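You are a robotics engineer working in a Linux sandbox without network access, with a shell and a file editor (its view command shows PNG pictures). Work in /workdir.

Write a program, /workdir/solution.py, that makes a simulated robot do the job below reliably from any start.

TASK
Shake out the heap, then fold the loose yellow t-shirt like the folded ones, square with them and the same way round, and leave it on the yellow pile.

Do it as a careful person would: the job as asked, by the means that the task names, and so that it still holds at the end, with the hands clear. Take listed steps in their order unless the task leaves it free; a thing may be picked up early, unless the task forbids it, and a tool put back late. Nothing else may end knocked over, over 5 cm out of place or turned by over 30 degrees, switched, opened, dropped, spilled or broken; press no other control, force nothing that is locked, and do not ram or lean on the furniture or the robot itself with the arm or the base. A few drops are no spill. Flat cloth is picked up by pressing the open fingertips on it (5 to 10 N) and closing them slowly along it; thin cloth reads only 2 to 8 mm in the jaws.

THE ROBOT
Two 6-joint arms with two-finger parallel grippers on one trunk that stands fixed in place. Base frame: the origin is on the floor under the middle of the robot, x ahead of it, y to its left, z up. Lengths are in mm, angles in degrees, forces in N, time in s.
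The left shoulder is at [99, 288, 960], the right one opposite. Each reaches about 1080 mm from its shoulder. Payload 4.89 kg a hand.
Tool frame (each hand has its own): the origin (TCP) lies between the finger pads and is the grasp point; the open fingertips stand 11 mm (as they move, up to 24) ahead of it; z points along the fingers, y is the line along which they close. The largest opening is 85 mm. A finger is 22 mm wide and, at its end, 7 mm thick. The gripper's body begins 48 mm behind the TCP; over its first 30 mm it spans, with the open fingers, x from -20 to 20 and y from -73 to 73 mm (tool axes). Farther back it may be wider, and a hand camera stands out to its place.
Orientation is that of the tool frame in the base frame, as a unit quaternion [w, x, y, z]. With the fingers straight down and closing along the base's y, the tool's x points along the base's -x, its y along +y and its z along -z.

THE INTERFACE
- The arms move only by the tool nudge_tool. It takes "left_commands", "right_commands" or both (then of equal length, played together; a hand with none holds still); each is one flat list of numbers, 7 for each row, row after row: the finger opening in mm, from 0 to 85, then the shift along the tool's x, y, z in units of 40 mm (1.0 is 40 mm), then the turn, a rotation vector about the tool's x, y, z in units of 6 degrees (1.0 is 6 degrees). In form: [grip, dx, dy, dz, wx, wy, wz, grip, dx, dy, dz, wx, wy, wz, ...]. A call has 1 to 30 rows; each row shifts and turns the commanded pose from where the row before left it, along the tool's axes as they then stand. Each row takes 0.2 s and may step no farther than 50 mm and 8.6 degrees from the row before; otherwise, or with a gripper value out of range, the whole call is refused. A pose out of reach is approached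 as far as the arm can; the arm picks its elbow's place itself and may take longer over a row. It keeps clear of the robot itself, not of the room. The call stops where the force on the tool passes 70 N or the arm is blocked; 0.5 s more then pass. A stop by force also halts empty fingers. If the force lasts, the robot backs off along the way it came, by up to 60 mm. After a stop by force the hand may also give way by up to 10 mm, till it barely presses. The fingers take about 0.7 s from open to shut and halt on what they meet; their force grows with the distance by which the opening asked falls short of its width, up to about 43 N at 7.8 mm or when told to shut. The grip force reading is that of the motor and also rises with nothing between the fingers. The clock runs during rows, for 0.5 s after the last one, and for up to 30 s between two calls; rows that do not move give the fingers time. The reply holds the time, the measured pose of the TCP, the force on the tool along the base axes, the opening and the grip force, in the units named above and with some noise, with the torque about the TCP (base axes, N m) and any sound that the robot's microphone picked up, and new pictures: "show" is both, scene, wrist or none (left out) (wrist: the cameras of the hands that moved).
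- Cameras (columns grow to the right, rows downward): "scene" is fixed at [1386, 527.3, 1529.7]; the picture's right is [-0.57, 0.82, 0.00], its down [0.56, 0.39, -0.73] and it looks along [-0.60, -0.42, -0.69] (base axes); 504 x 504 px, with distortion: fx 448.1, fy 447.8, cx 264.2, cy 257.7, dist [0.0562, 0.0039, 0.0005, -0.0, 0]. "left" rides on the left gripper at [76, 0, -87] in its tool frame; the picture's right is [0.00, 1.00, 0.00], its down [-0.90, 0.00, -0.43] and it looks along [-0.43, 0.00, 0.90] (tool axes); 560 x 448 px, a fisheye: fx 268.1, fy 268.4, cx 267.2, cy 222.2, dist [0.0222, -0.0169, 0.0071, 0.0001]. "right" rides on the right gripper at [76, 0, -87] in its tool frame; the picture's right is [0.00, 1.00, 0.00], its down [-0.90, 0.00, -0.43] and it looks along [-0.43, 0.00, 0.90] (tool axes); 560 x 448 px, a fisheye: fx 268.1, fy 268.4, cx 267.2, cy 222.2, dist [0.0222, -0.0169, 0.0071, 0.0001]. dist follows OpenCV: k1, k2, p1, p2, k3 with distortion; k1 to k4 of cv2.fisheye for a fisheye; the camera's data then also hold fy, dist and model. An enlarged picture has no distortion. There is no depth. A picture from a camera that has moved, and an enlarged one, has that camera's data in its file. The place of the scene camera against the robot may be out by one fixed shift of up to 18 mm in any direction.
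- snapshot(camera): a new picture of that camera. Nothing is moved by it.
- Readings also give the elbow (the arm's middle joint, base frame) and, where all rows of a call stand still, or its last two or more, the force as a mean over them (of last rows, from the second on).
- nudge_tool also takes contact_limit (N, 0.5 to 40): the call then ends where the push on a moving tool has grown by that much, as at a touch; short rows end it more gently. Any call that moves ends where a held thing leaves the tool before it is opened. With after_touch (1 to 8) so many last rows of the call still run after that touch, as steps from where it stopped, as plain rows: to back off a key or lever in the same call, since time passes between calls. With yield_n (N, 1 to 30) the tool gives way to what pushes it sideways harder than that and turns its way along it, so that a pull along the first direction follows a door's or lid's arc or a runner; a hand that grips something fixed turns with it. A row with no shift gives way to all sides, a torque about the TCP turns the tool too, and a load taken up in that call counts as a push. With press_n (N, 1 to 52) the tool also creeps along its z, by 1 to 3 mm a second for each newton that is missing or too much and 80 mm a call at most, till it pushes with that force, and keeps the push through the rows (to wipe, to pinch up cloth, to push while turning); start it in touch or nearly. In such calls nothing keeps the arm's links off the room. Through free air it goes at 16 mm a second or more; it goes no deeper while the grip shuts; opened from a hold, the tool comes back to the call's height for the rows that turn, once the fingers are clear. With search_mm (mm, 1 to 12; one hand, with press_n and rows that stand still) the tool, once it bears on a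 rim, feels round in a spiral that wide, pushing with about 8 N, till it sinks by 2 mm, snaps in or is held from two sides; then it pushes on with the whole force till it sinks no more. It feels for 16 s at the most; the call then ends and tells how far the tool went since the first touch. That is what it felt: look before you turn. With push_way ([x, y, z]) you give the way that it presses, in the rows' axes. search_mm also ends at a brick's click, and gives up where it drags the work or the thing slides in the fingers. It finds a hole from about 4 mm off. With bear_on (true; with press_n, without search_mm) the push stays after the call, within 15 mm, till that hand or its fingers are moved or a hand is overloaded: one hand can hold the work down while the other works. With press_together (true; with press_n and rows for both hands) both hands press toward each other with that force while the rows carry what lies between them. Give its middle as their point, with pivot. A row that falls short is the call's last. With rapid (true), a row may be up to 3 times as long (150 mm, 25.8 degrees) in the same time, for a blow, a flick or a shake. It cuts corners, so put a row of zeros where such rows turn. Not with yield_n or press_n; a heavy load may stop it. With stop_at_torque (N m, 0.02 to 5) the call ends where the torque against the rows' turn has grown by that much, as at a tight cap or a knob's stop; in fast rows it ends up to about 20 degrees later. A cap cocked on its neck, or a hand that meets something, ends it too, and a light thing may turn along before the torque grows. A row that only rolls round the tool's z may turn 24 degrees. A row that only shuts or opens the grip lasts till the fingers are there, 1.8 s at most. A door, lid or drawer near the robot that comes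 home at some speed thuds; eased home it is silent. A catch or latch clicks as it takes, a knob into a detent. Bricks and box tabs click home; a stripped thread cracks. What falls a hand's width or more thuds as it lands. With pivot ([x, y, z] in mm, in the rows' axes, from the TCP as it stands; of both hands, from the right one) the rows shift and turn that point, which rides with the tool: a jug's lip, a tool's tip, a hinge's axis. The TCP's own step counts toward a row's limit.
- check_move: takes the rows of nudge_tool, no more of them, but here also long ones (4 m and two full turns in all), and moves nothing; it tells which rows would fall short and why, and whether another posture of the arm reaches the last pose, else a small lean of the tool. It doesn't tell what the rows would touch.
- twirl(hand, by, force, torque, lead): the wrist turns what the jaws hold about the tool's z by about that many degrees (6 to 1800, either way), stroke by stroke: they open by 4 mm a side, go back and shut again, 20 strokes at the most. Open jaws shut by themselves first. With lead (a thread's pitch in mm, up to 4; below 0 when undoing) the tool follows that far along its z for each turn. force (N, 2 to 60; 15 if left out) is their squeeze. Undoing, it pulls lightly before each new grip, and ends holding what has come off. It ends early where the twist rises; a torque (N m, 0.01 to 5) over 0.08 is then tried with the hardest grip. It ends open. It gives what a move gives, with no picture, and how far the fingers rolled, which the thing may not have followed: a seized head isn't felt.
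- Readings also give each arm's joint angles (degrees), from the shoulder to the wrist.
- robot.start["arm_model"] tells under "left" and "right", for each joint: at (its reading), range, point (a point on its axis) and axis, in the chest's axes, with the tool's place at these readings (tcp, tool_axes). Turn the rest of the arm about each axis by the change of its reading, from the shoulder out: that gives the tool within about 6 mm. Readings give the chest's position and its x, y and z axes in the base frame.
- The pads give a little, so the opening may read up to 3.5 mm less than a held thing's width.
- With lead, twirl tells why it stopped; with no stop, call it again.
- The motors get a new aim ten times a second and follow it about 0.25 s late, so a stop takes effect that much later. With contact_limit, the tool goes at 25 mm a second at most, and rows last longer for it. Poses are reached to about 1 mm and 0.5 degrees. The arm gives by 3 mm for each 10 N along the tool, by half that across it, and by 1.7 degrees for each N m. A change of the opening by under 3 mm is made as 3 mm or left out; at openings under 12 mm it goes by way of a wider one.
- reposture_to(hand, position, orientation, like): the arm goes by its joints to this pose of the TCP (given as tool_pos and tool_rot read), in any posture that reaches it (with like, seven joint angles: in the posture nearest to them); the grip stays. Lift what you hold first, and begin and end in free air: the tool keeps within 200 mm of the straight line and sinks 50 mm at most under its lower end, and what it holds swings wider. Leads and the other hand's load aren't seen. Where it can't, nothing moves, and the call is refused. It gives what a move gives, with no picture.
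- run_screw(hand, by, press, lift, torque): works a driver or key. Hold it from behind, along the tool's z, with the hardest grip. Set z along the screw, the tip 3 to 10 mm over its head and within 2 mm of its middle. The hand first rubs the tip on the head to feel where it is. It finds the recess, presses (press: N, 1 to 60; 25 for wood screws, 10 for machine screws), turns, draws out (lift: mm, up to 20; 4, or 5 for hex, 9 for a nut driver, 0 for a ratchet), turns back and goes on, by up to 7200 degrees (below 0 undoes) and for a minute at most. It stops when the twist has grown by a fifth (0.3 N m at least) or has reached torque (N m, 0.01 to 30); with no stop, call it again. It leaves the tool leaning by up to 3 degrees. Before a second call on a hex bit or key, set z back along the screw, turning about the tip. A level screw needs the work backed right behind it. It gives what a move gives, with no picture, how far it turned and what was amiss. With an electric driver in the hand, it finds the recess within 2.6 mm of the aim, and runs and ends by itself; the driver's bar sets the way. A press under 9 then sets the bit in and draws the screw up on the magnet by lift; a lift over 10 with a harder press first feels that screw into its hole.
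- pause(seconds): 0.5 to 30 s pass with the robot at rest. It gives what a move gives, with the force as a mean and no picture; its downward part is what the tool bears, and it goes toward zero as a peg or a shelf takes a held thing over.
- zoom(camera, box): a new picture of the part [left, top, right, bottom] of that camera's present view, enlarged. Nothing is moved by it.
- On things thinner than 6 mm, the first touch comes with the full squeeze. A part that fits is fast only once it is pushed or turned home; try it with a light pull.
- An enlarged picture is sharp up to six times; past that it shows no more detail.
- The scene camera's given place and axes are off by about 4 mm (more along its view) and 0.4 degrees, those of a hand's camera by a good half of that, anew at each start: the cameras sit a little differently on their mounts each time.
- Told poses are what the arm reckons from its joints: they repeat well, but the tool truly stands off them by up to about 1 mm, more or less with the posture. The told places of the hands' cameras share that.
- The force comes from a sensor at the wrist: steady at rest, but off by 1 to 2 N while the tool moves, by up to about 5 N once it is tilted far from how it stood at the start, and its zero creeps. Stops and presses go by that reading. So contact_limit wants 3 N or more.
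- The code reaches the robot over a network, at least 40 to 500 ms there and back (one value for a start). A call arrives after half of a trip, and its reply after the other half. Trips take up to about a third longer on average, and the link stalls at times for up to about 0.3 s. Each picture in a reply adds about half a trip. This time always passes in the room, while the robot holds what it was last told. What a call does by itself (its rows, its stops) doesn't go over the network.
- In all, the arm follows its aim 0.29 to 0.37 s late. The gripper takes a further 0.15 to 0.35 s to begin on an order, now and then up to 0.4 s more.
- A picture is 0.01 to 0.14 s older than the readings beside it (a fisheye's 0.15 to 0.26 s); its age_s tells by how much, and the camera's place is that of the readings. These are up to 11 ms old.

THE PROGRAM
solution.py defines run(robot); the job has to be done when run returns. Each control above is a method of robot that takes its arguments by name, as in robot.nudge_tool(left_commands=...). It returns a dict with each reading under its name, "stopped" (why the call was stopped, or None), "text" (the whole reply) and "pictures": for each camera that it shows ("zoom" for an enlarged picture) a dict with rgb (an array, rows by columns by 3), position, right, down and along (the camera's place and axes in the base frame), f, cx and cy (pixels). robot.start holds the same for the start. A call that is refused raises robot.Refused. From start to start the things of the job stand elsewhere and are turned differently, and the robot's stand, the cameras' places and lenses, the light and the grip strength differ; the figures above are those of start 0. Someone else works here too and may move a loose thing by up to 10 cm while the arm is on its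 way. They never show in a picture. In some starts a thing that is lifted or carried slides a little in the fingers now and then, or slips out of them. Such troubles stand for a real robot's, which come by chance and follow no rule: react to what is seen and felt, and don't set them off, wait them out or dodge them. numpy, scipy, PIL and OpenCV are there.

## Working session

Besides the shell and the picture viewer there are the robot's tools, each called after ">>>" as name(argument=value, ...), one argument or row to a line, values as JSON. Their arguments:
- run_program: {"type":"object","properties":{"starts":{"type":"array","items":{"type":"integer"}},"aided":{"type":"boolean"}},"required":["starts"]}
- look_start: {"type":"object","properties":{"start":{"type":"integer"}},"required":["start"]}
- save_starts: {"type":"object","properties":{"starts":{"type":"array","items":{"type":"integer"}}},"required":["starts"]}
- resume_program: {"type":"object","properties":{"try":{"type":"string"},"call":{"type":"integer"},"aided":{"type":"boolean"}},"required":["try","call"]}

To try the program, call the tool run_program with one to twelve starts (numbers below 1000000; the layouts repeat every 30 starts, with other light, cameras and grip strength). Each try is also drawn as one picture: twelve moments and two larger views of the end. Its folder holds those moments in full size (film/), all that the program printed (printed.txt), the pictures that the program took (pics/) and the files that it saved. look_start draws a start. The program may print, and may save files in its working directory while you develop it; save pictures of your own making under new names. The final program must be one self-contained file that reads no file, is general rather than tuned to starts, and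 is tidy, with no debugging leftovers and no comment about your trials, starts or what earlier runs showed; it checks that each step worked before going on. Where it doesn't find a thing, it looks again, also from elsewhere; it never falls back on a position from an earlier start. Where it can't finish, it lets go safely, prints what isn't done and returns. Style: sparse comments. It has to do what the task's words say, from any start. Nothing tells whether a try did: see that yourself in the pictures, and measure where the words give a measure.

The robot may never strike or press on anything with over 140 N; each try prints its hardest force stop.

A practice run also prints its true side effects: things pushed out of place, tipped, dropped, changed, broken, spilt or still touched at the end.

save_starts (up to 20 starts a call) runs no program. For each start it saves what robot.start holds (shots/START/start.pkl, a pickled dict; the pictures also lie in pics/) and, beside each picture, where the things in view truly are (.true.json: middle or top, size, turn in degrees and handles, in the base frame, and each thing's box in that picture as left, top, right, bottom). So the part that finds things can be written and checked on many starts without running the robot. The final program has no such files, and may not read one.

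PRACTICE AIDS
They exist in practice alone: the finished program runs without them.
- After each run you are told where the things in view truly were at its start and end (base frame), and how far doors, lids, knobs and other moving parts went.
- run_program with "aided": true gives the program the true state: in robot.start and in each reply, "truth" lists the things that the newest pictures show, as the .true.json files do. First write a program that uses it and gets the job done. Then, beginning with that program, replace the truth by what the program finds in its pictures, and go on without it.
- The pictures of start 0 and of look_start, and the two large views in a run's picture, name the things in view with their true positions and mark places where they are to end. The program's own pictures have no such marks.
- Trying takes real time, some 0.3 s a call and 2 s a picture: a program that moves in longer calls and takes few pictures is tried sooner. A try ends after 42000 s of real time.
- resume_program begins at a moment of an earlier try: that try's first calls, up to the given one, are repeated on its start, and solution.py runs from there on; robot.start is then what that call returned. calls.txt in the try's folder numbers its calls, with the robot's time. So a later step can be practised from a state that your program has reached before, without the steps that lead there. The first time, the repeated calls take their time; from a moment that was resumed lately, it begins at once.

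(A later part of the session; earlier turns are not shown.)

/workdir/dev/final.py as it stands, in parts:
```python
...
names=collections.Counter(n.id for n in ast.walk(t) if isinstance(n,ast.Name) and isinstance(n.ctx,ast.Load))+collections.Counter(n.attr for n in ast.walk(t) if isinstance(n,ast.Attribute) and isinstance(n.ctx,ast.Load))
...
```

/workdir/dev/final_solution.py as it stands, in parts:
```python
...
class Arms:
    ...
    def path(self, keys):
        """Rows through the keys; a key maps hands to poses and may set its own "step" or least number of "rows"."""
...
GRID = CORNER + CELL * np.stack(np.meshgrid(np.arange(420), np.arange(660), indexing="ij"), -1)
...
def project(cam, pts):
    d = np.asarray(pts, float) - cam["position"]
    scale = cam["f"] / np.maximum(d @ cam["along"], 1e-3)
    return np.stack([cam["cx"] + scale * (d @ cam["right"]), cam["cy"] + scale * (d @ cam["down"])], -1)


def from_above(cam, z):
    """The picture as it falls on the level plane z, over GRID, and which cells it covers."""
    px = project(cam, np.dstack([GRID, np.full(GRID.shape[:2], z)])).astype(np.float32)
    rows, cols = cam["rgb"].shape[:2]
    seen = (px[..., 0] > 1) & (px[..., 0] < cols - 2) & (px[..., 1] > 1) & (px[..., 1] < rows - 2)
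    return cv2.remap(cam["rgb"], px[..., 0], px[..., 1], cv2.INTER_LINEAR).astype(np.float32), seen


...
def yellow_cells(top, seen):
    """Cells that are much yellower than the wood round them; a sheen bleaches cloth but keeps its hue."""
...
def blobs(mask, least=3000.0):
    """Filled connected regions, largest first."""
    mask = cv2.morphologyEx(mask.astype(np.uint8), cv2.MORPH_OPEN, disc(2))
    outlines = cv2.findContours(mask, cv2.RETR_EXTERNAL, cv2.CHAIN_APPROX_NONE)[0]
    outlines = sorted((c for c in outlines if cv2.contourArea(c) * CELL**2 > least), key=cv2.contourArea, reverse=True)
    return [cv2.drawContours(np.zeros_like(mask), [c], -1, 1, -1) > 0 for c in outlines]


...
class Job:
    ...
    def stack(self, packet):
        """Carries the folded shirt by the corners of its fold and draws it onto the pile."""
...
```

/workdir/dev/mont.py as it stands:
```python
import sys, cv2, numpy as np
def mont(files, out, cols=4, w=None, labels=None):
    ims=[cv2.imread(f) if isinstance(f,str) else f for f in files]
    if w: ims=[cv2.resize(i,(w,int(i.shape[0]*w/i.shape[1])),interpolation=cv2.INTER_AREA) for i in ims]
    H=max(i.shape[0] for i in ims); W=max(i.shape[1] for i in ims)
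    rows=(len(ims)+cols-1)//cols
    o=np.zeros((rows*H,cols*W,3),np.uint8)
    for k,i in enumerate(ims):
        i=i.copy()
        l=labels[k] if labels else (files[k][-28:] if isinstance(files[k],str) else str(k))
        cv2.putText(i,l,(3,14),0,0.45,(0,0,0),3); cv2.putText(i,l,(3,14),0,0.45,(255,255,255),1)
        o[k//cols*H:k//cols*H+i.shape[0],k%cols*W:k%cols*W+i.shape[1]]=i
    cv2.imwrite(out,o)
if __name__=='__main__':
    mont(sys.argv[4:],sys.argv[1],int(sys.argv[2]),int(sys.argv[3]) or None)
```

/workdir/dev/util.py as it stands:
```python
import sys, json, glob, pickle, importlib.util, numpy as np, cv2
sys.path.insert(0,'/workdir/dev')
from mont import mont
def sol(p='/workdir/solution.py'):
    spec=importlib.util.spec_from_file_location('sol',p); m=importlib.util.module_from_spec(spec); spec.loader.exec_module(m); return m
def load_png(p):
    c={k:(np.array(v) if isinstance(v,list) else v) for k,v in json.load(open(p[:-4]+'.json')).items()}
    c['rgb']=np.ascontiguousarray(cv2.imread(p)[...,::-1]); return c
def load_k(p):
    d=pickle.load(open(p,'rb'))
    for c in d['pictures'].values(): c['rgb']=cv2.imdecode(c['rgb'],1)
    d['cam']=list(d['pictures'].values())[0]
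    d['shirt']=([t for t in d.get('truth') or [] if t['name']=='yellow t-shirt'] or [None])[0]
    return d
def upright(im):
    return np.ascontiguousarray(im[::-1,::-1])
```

View /workdir/view/e21.png

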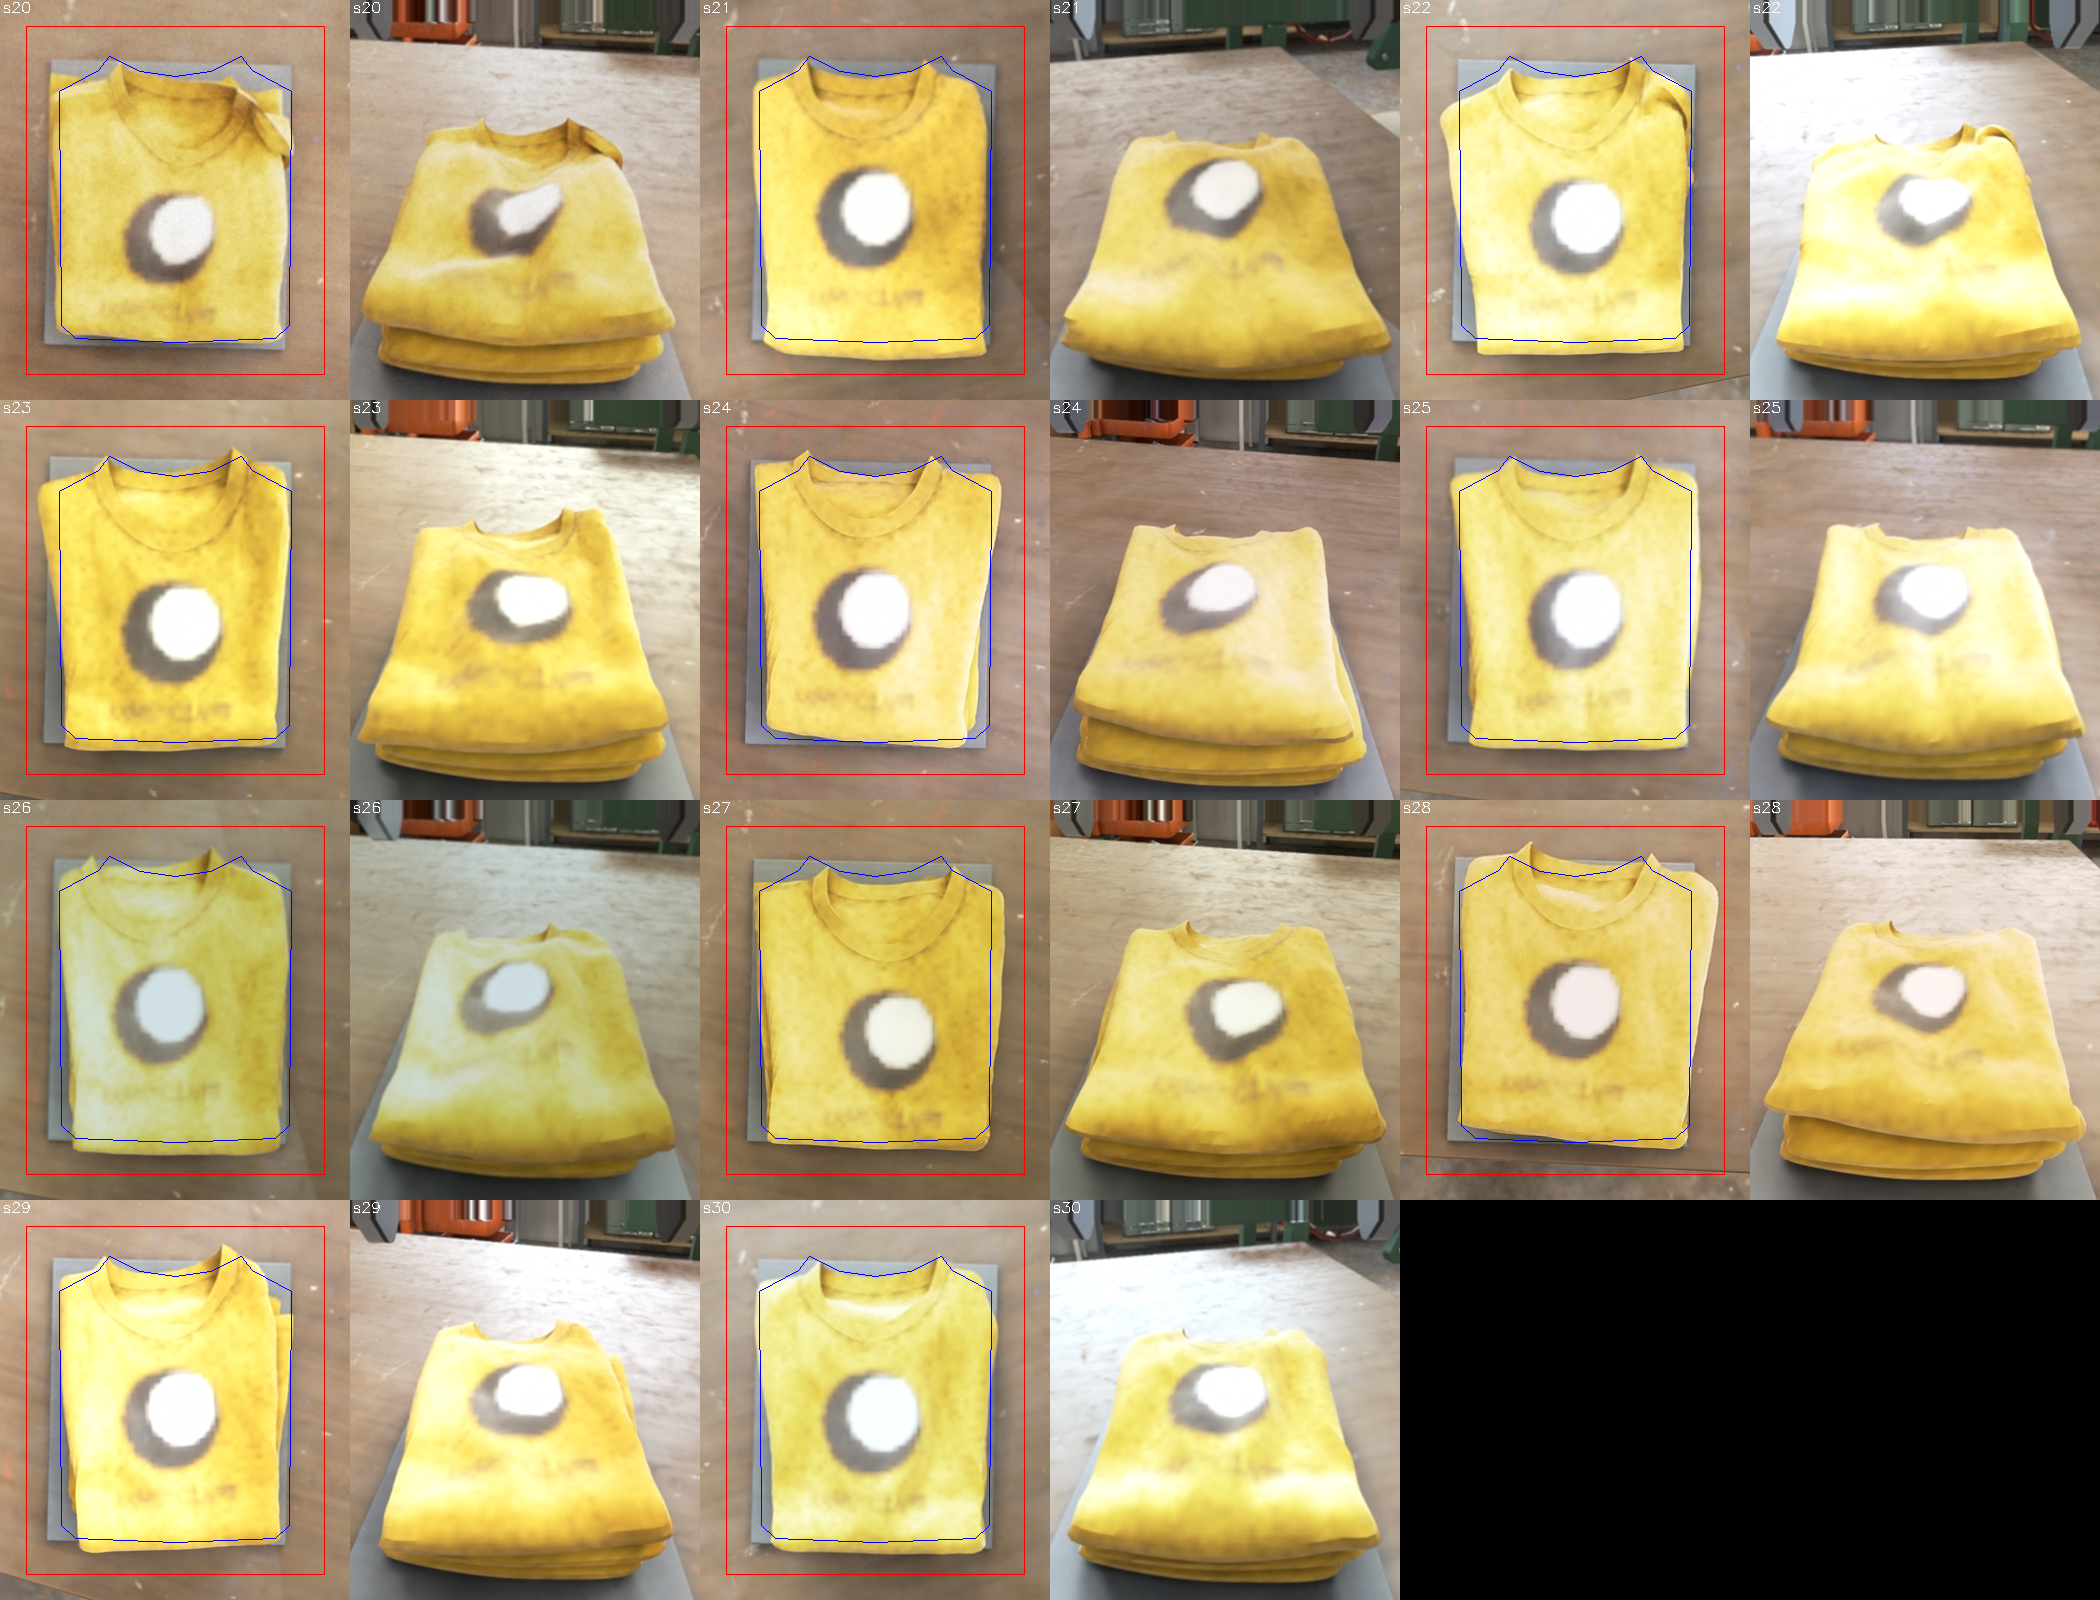

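```bash
cd /workdir; cat > dev/seq.py <<'EOF'
# seq.py OUT RUN START [first last] : the left camera's views, from above
import sys, glob
sys.path.insert(0,'/workdir/dev')
from util import *
S=sol('/workdir/dev/final_solution.py')
out,run,s=sys.argv[1:4]
fs=[f for f in sorted(glob.glob(f'/workdir/runs/{run}_start{s}/pics/*_zoom.png')) if load_png(f)['position'][1]>0]
a,b=(int(sys.argv[4]),int(sys.argv[5])) if len(sys.argv)>4 else (0,len(fs))
mm=float(sys.argv[6]) if len(sys.argv)>6 else 2.6
ims=[];names=[]
for i,f in list(enumerate(fs))[a:b]:
    c=load_png(f)
    g=np.stack(np.meshgrid(np.arange(1070,510,-mm),np.arange(560,-140,-mm),indexing='ij'),-1)
    px=S.project(c,np.dstack([g,np.full(g.shape[:2],748)])).astype(np.float32)
    ims.append(cv2.remap(c['rgb'],px[...,0],px[...,1],cv2.INTER_AREA)[...,::-1].copy()); names.append('%d %s'%(i,f.split('/')[-1][:3]))
mont(ims,out,int(2000/(700/mm)),None,names); print(len(fs))
EOF
python dev/seq.py view/q47.png 021 47; python dev/seq.py view/q20.png 021 20; cat runs/021_start47/printed.txt
```

```text
43
37
Setback: the folded shirt is not square
Setback: the sides do not lie straight
Setback: the shirt would not lie flat
Not done: the shirt is not folded and on the pile.
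```

View /workdir/view/q47.png

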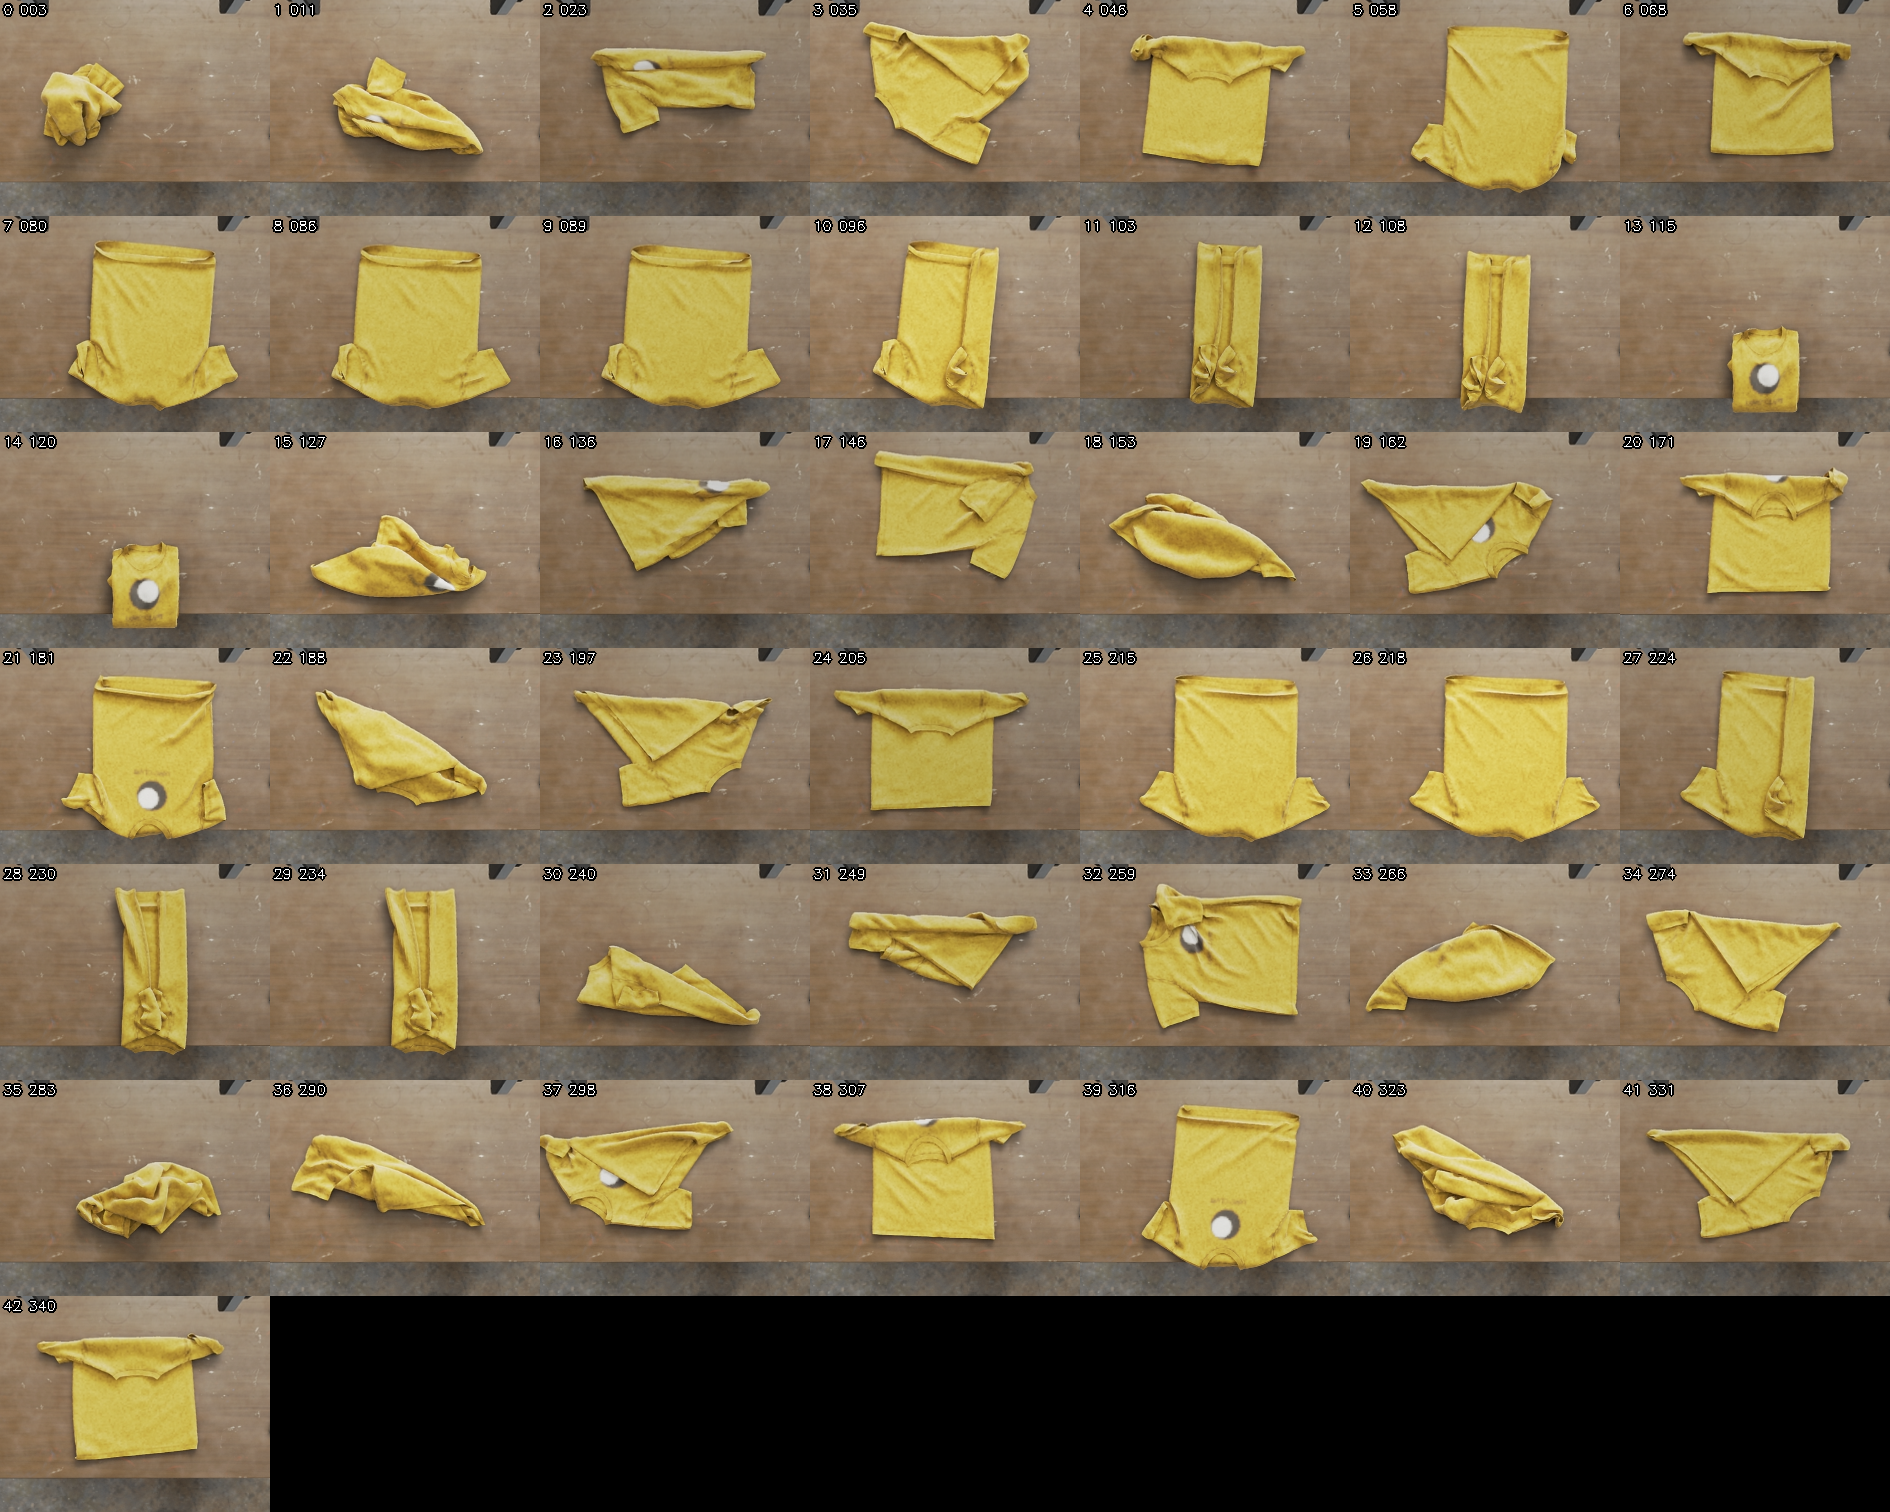

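View /workdir/view/q20.png

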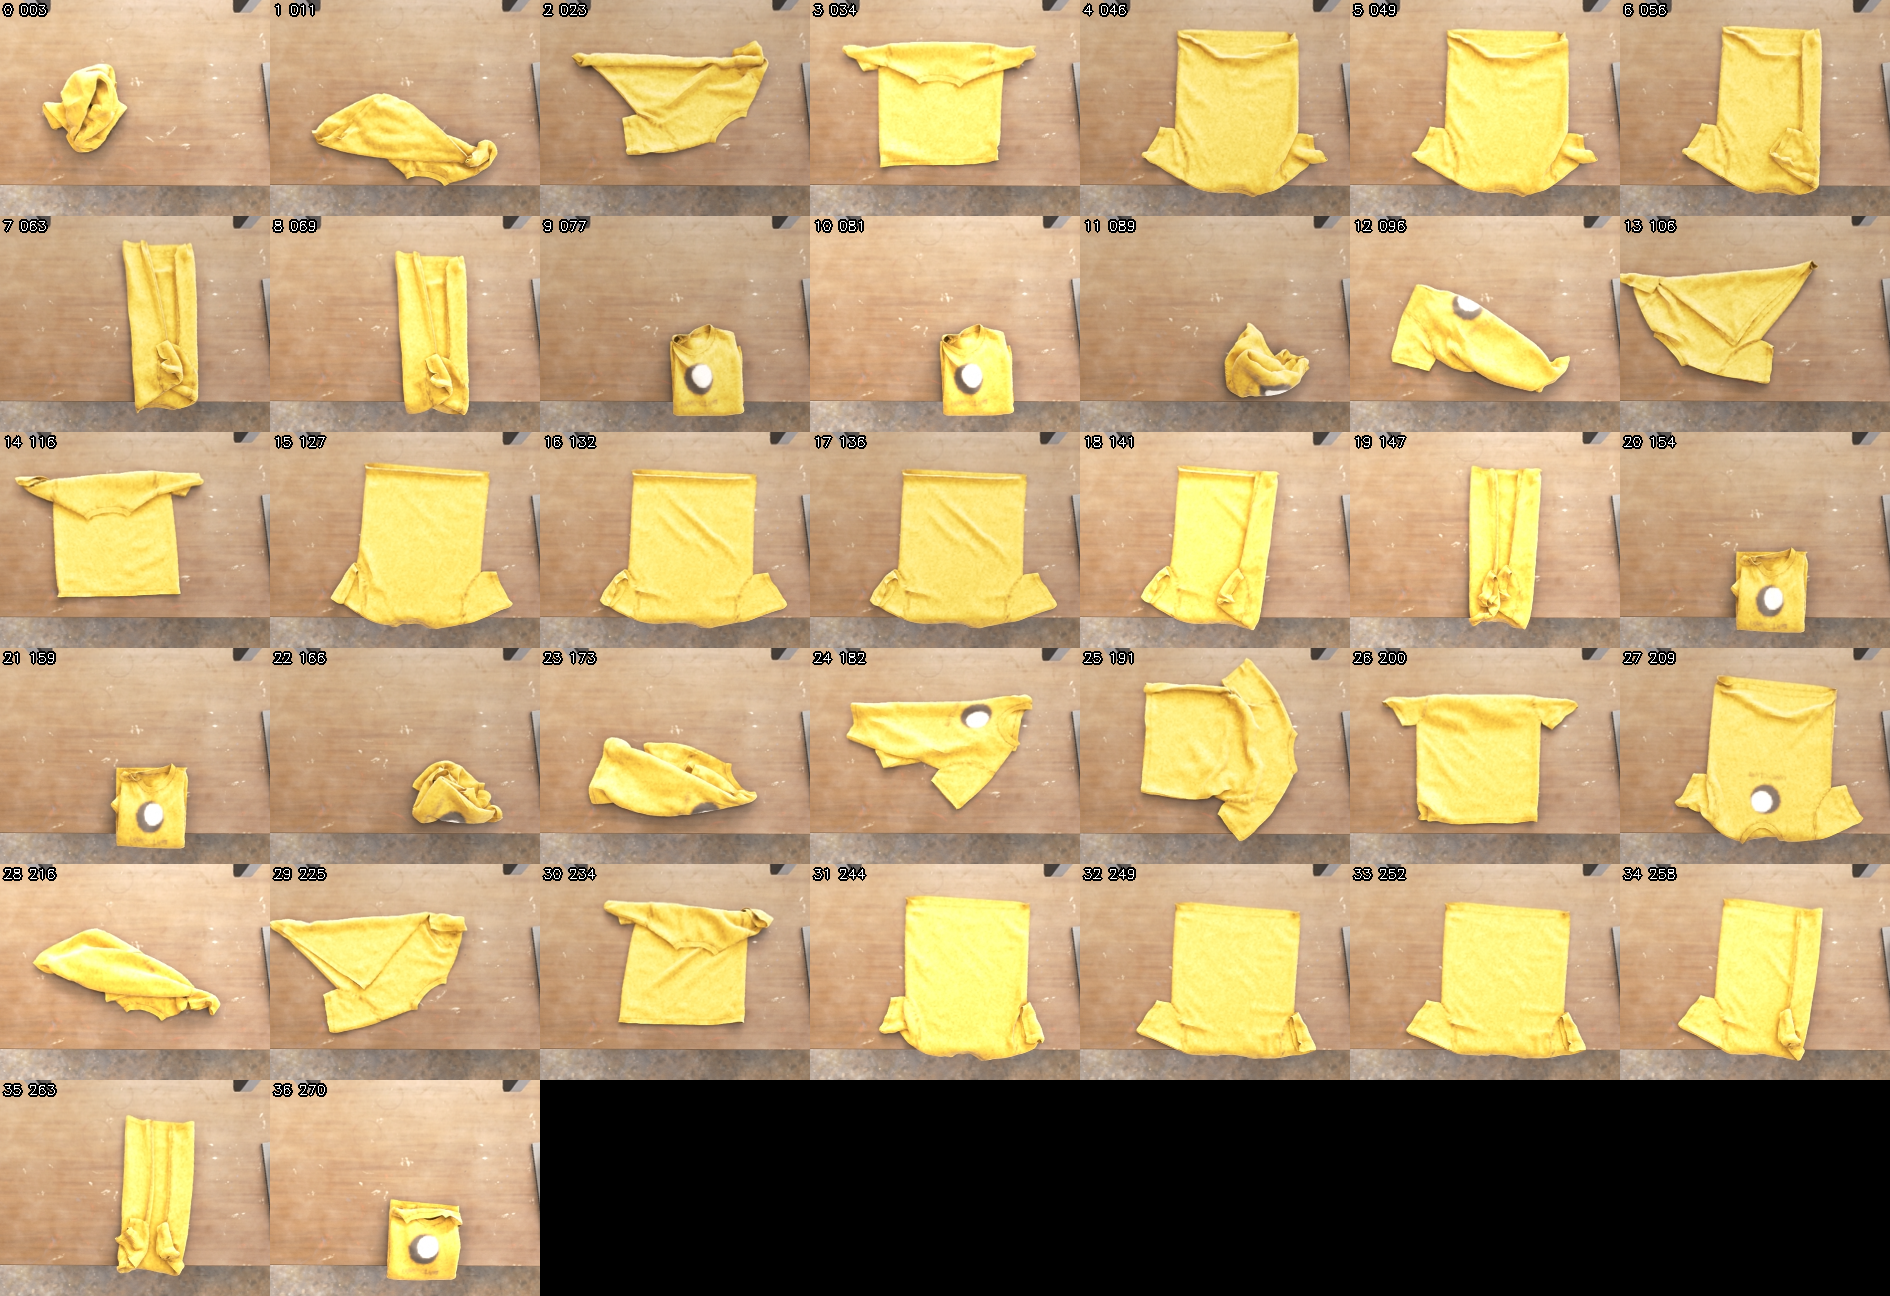

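```bash
cd /workdir; ls -l --time-style=full-iso runs/021_start47/pics/003_zoom.png runs/021_start47/pics/340_zoom.png runs/021_start47/film.png runs/021_start20/film.png runs/021_start21/film.png| cut -c30-; for s in 22 28 23 27; do python dev/seq.py view/q$s.png 021 $s; done; python - <<'EOF'
import cv2,numpy as np
ims=[cv2.imread(f'/workdir/view/q{s}.png') for s in (22,28,23,27)]
cv2.imwrite('/workdir/view/qq.png',np.vstack(ims))
EOF
```

```text
803 1970-01-01 00:00:00.000000000 +0000 runs/021_start20/film.png
234 1970-01-01 00:00:00.000000000 +0000 runs/021_start21/film.png
499 1970-01-01 00:00:00.000000000 +0000 runs/021_start47/film.png
477 1970-01-01 00:00:00.000000000 +0000 runs/021_start47/pics/003_zoom.png
503 1970-01-01 00:00:00.000000000 +0000 runs/021_start47/pics/340_zoom.png
12
23
17
18
```

View /workdir/view/qq.png

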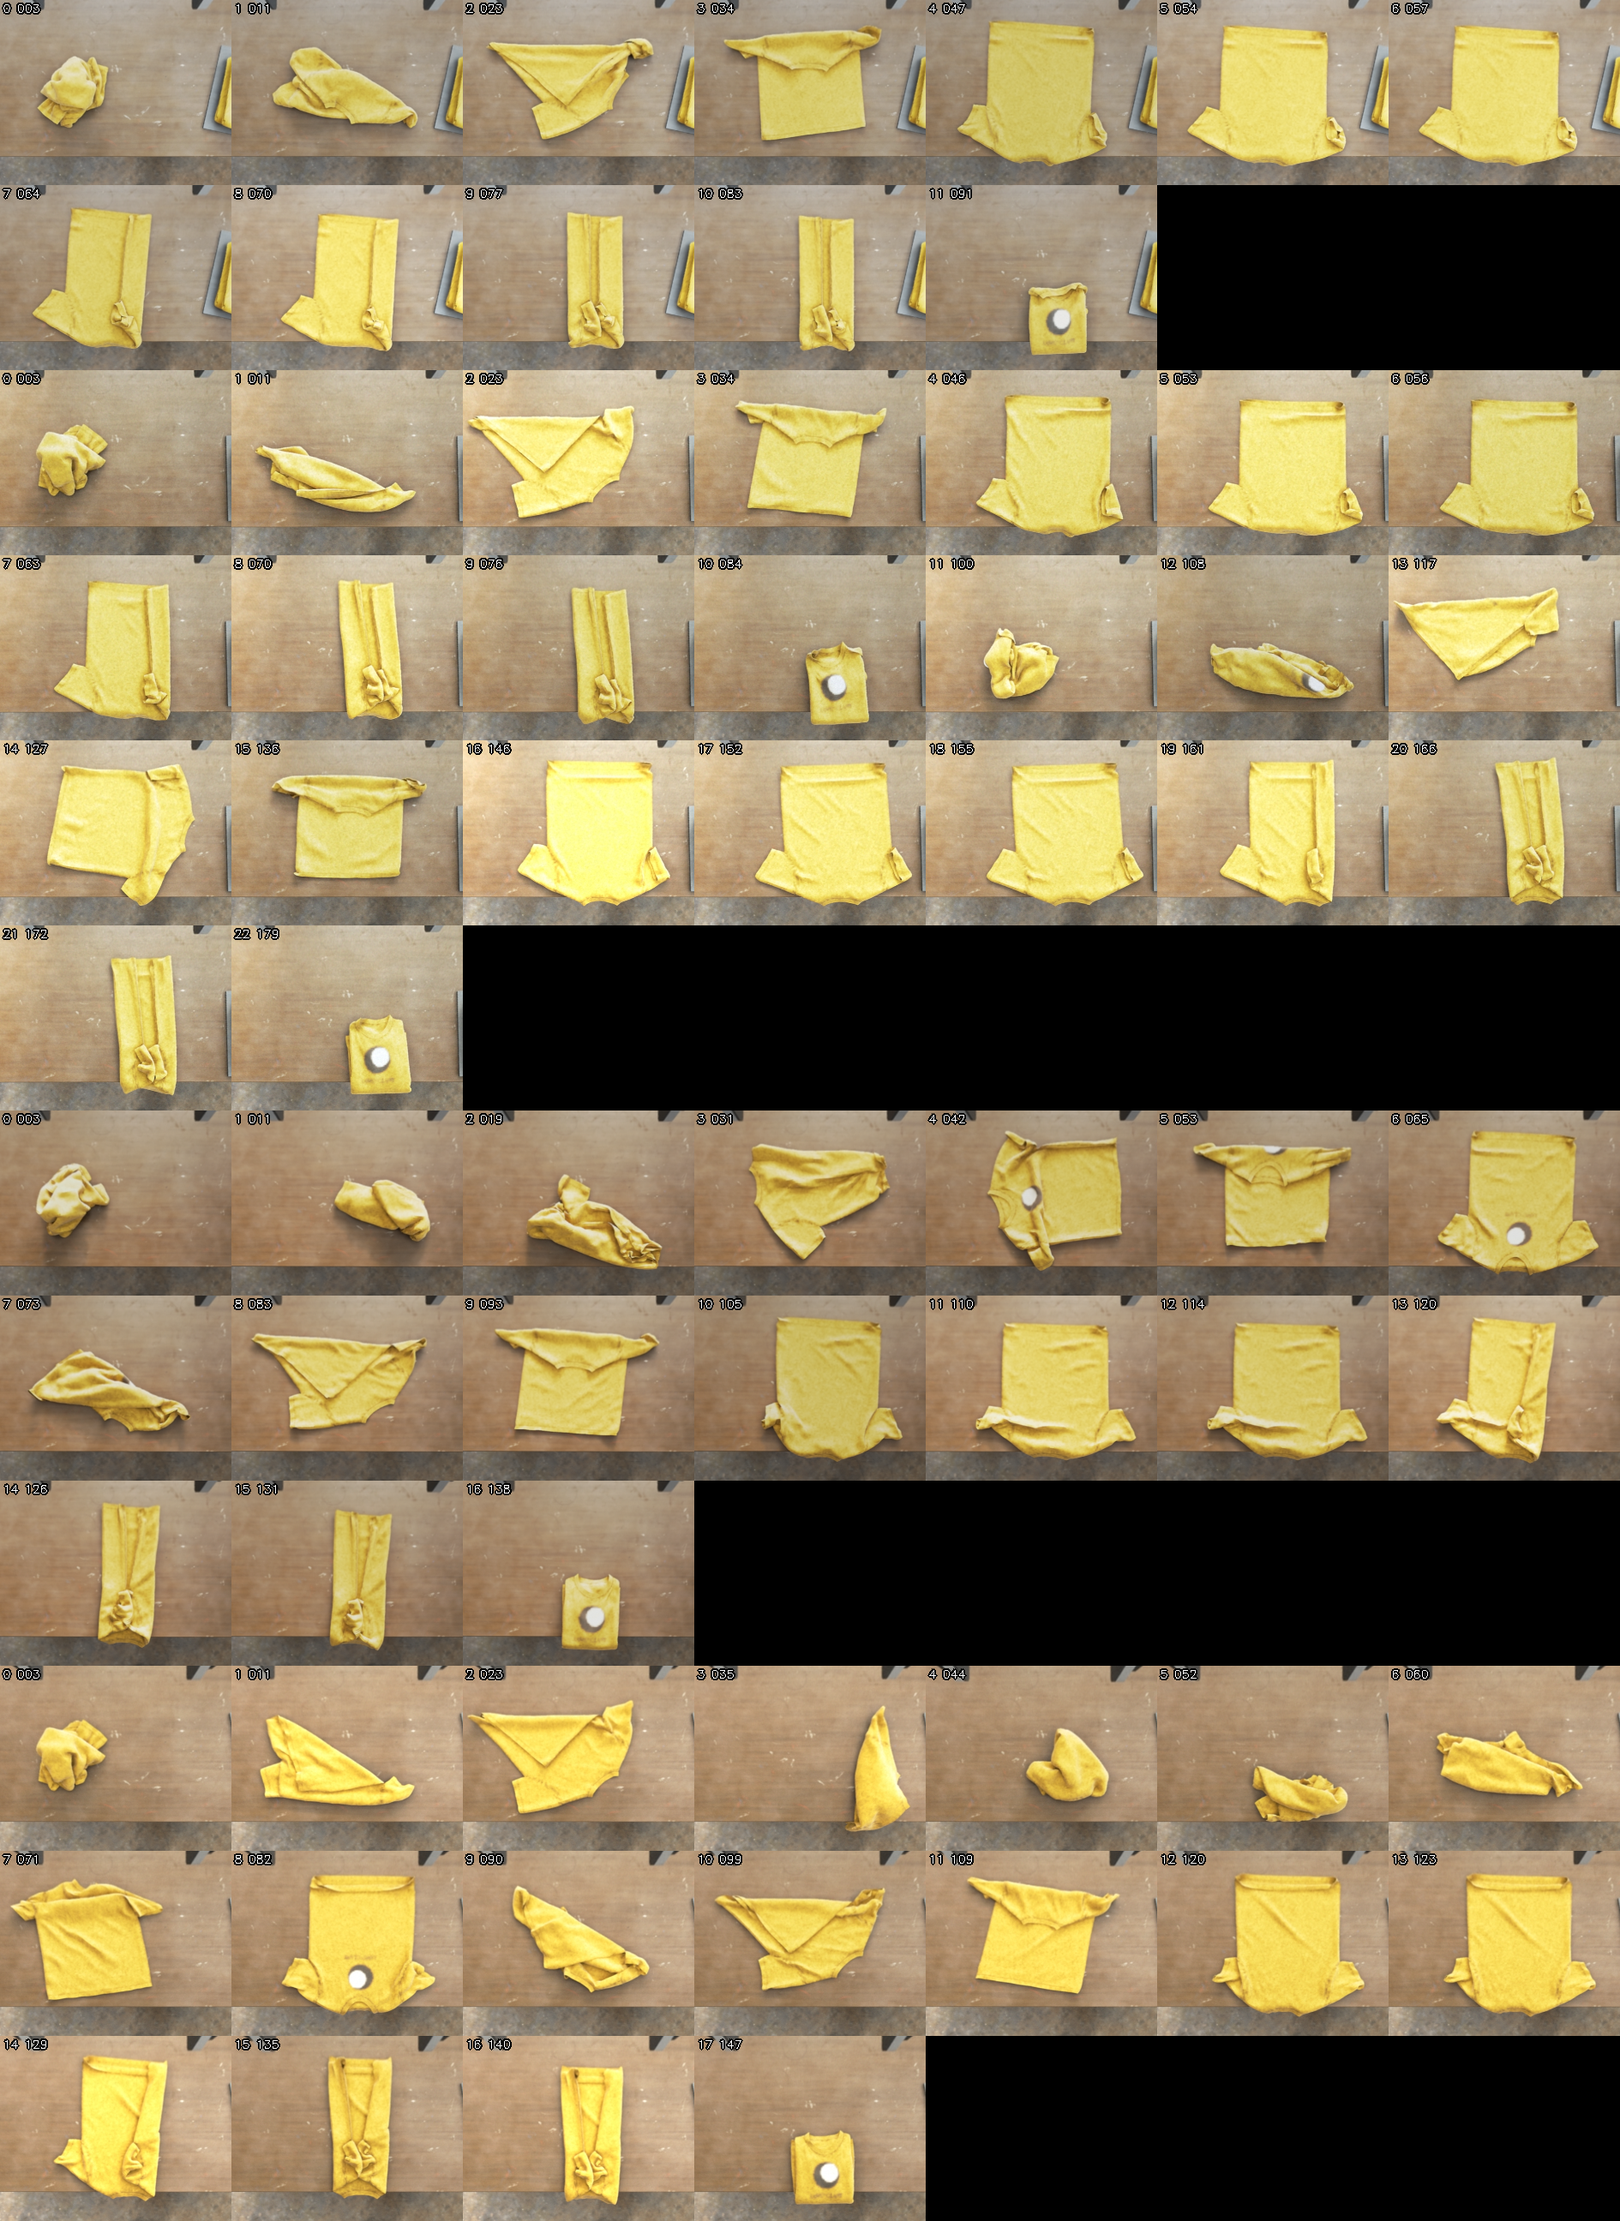

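```bash
cd /workdir; cat > dev/t9.py <<'EOF'
import sys, glob
sys.path.insert(0,'/workdir/dev')
from util import *
S=sol('/workdir/dev/final_solution.py')
ims=[];names=[]
def crop(s,i,end):
    fs=[f for f in sorted(glob.glob(f'/workdir/runs/021_start{s}/pics/*_zoom.png')) if load_png(f)['position'][1]>0]
    c=load_png(fs[i]); top,seen=S.from_above(c,748)
    m=S.blobs(S.yellow_cells(top,seen)&(S.GRID[...,1]>-110)&(S.GRID[...,0]>560))[0]
    p=S.GRID[m]; t=p[np.argmin(p[:,1]*end)]; ctr=t+[0,end*60]
    g=np.stack(np.meshgrid(np.arange(110,-110,-.58),np.arange(110,-110,-.58),indexing='ij'),-1)+ctr
    px=S.project(c,np.dstack([g,np.full(g.shape[:2],748)])).astype(np.float32)
    ims.append(cv2.remap(c['rgb'],px[...,0],px[...,1],cv2.INTER_CUBIC)[...,::-1].copy()); names.append(f's{s} {i}')
for s,i0,end in ((28,1,1),(22,1,1),(20,28,1),(28,13,1)):
    for i in range(i0,i0+5): crop(s,i,end)
mont(ims,'view/cf.png',5,None,names)
EOF
python dev/t9.py
```

```text
(no output)
```

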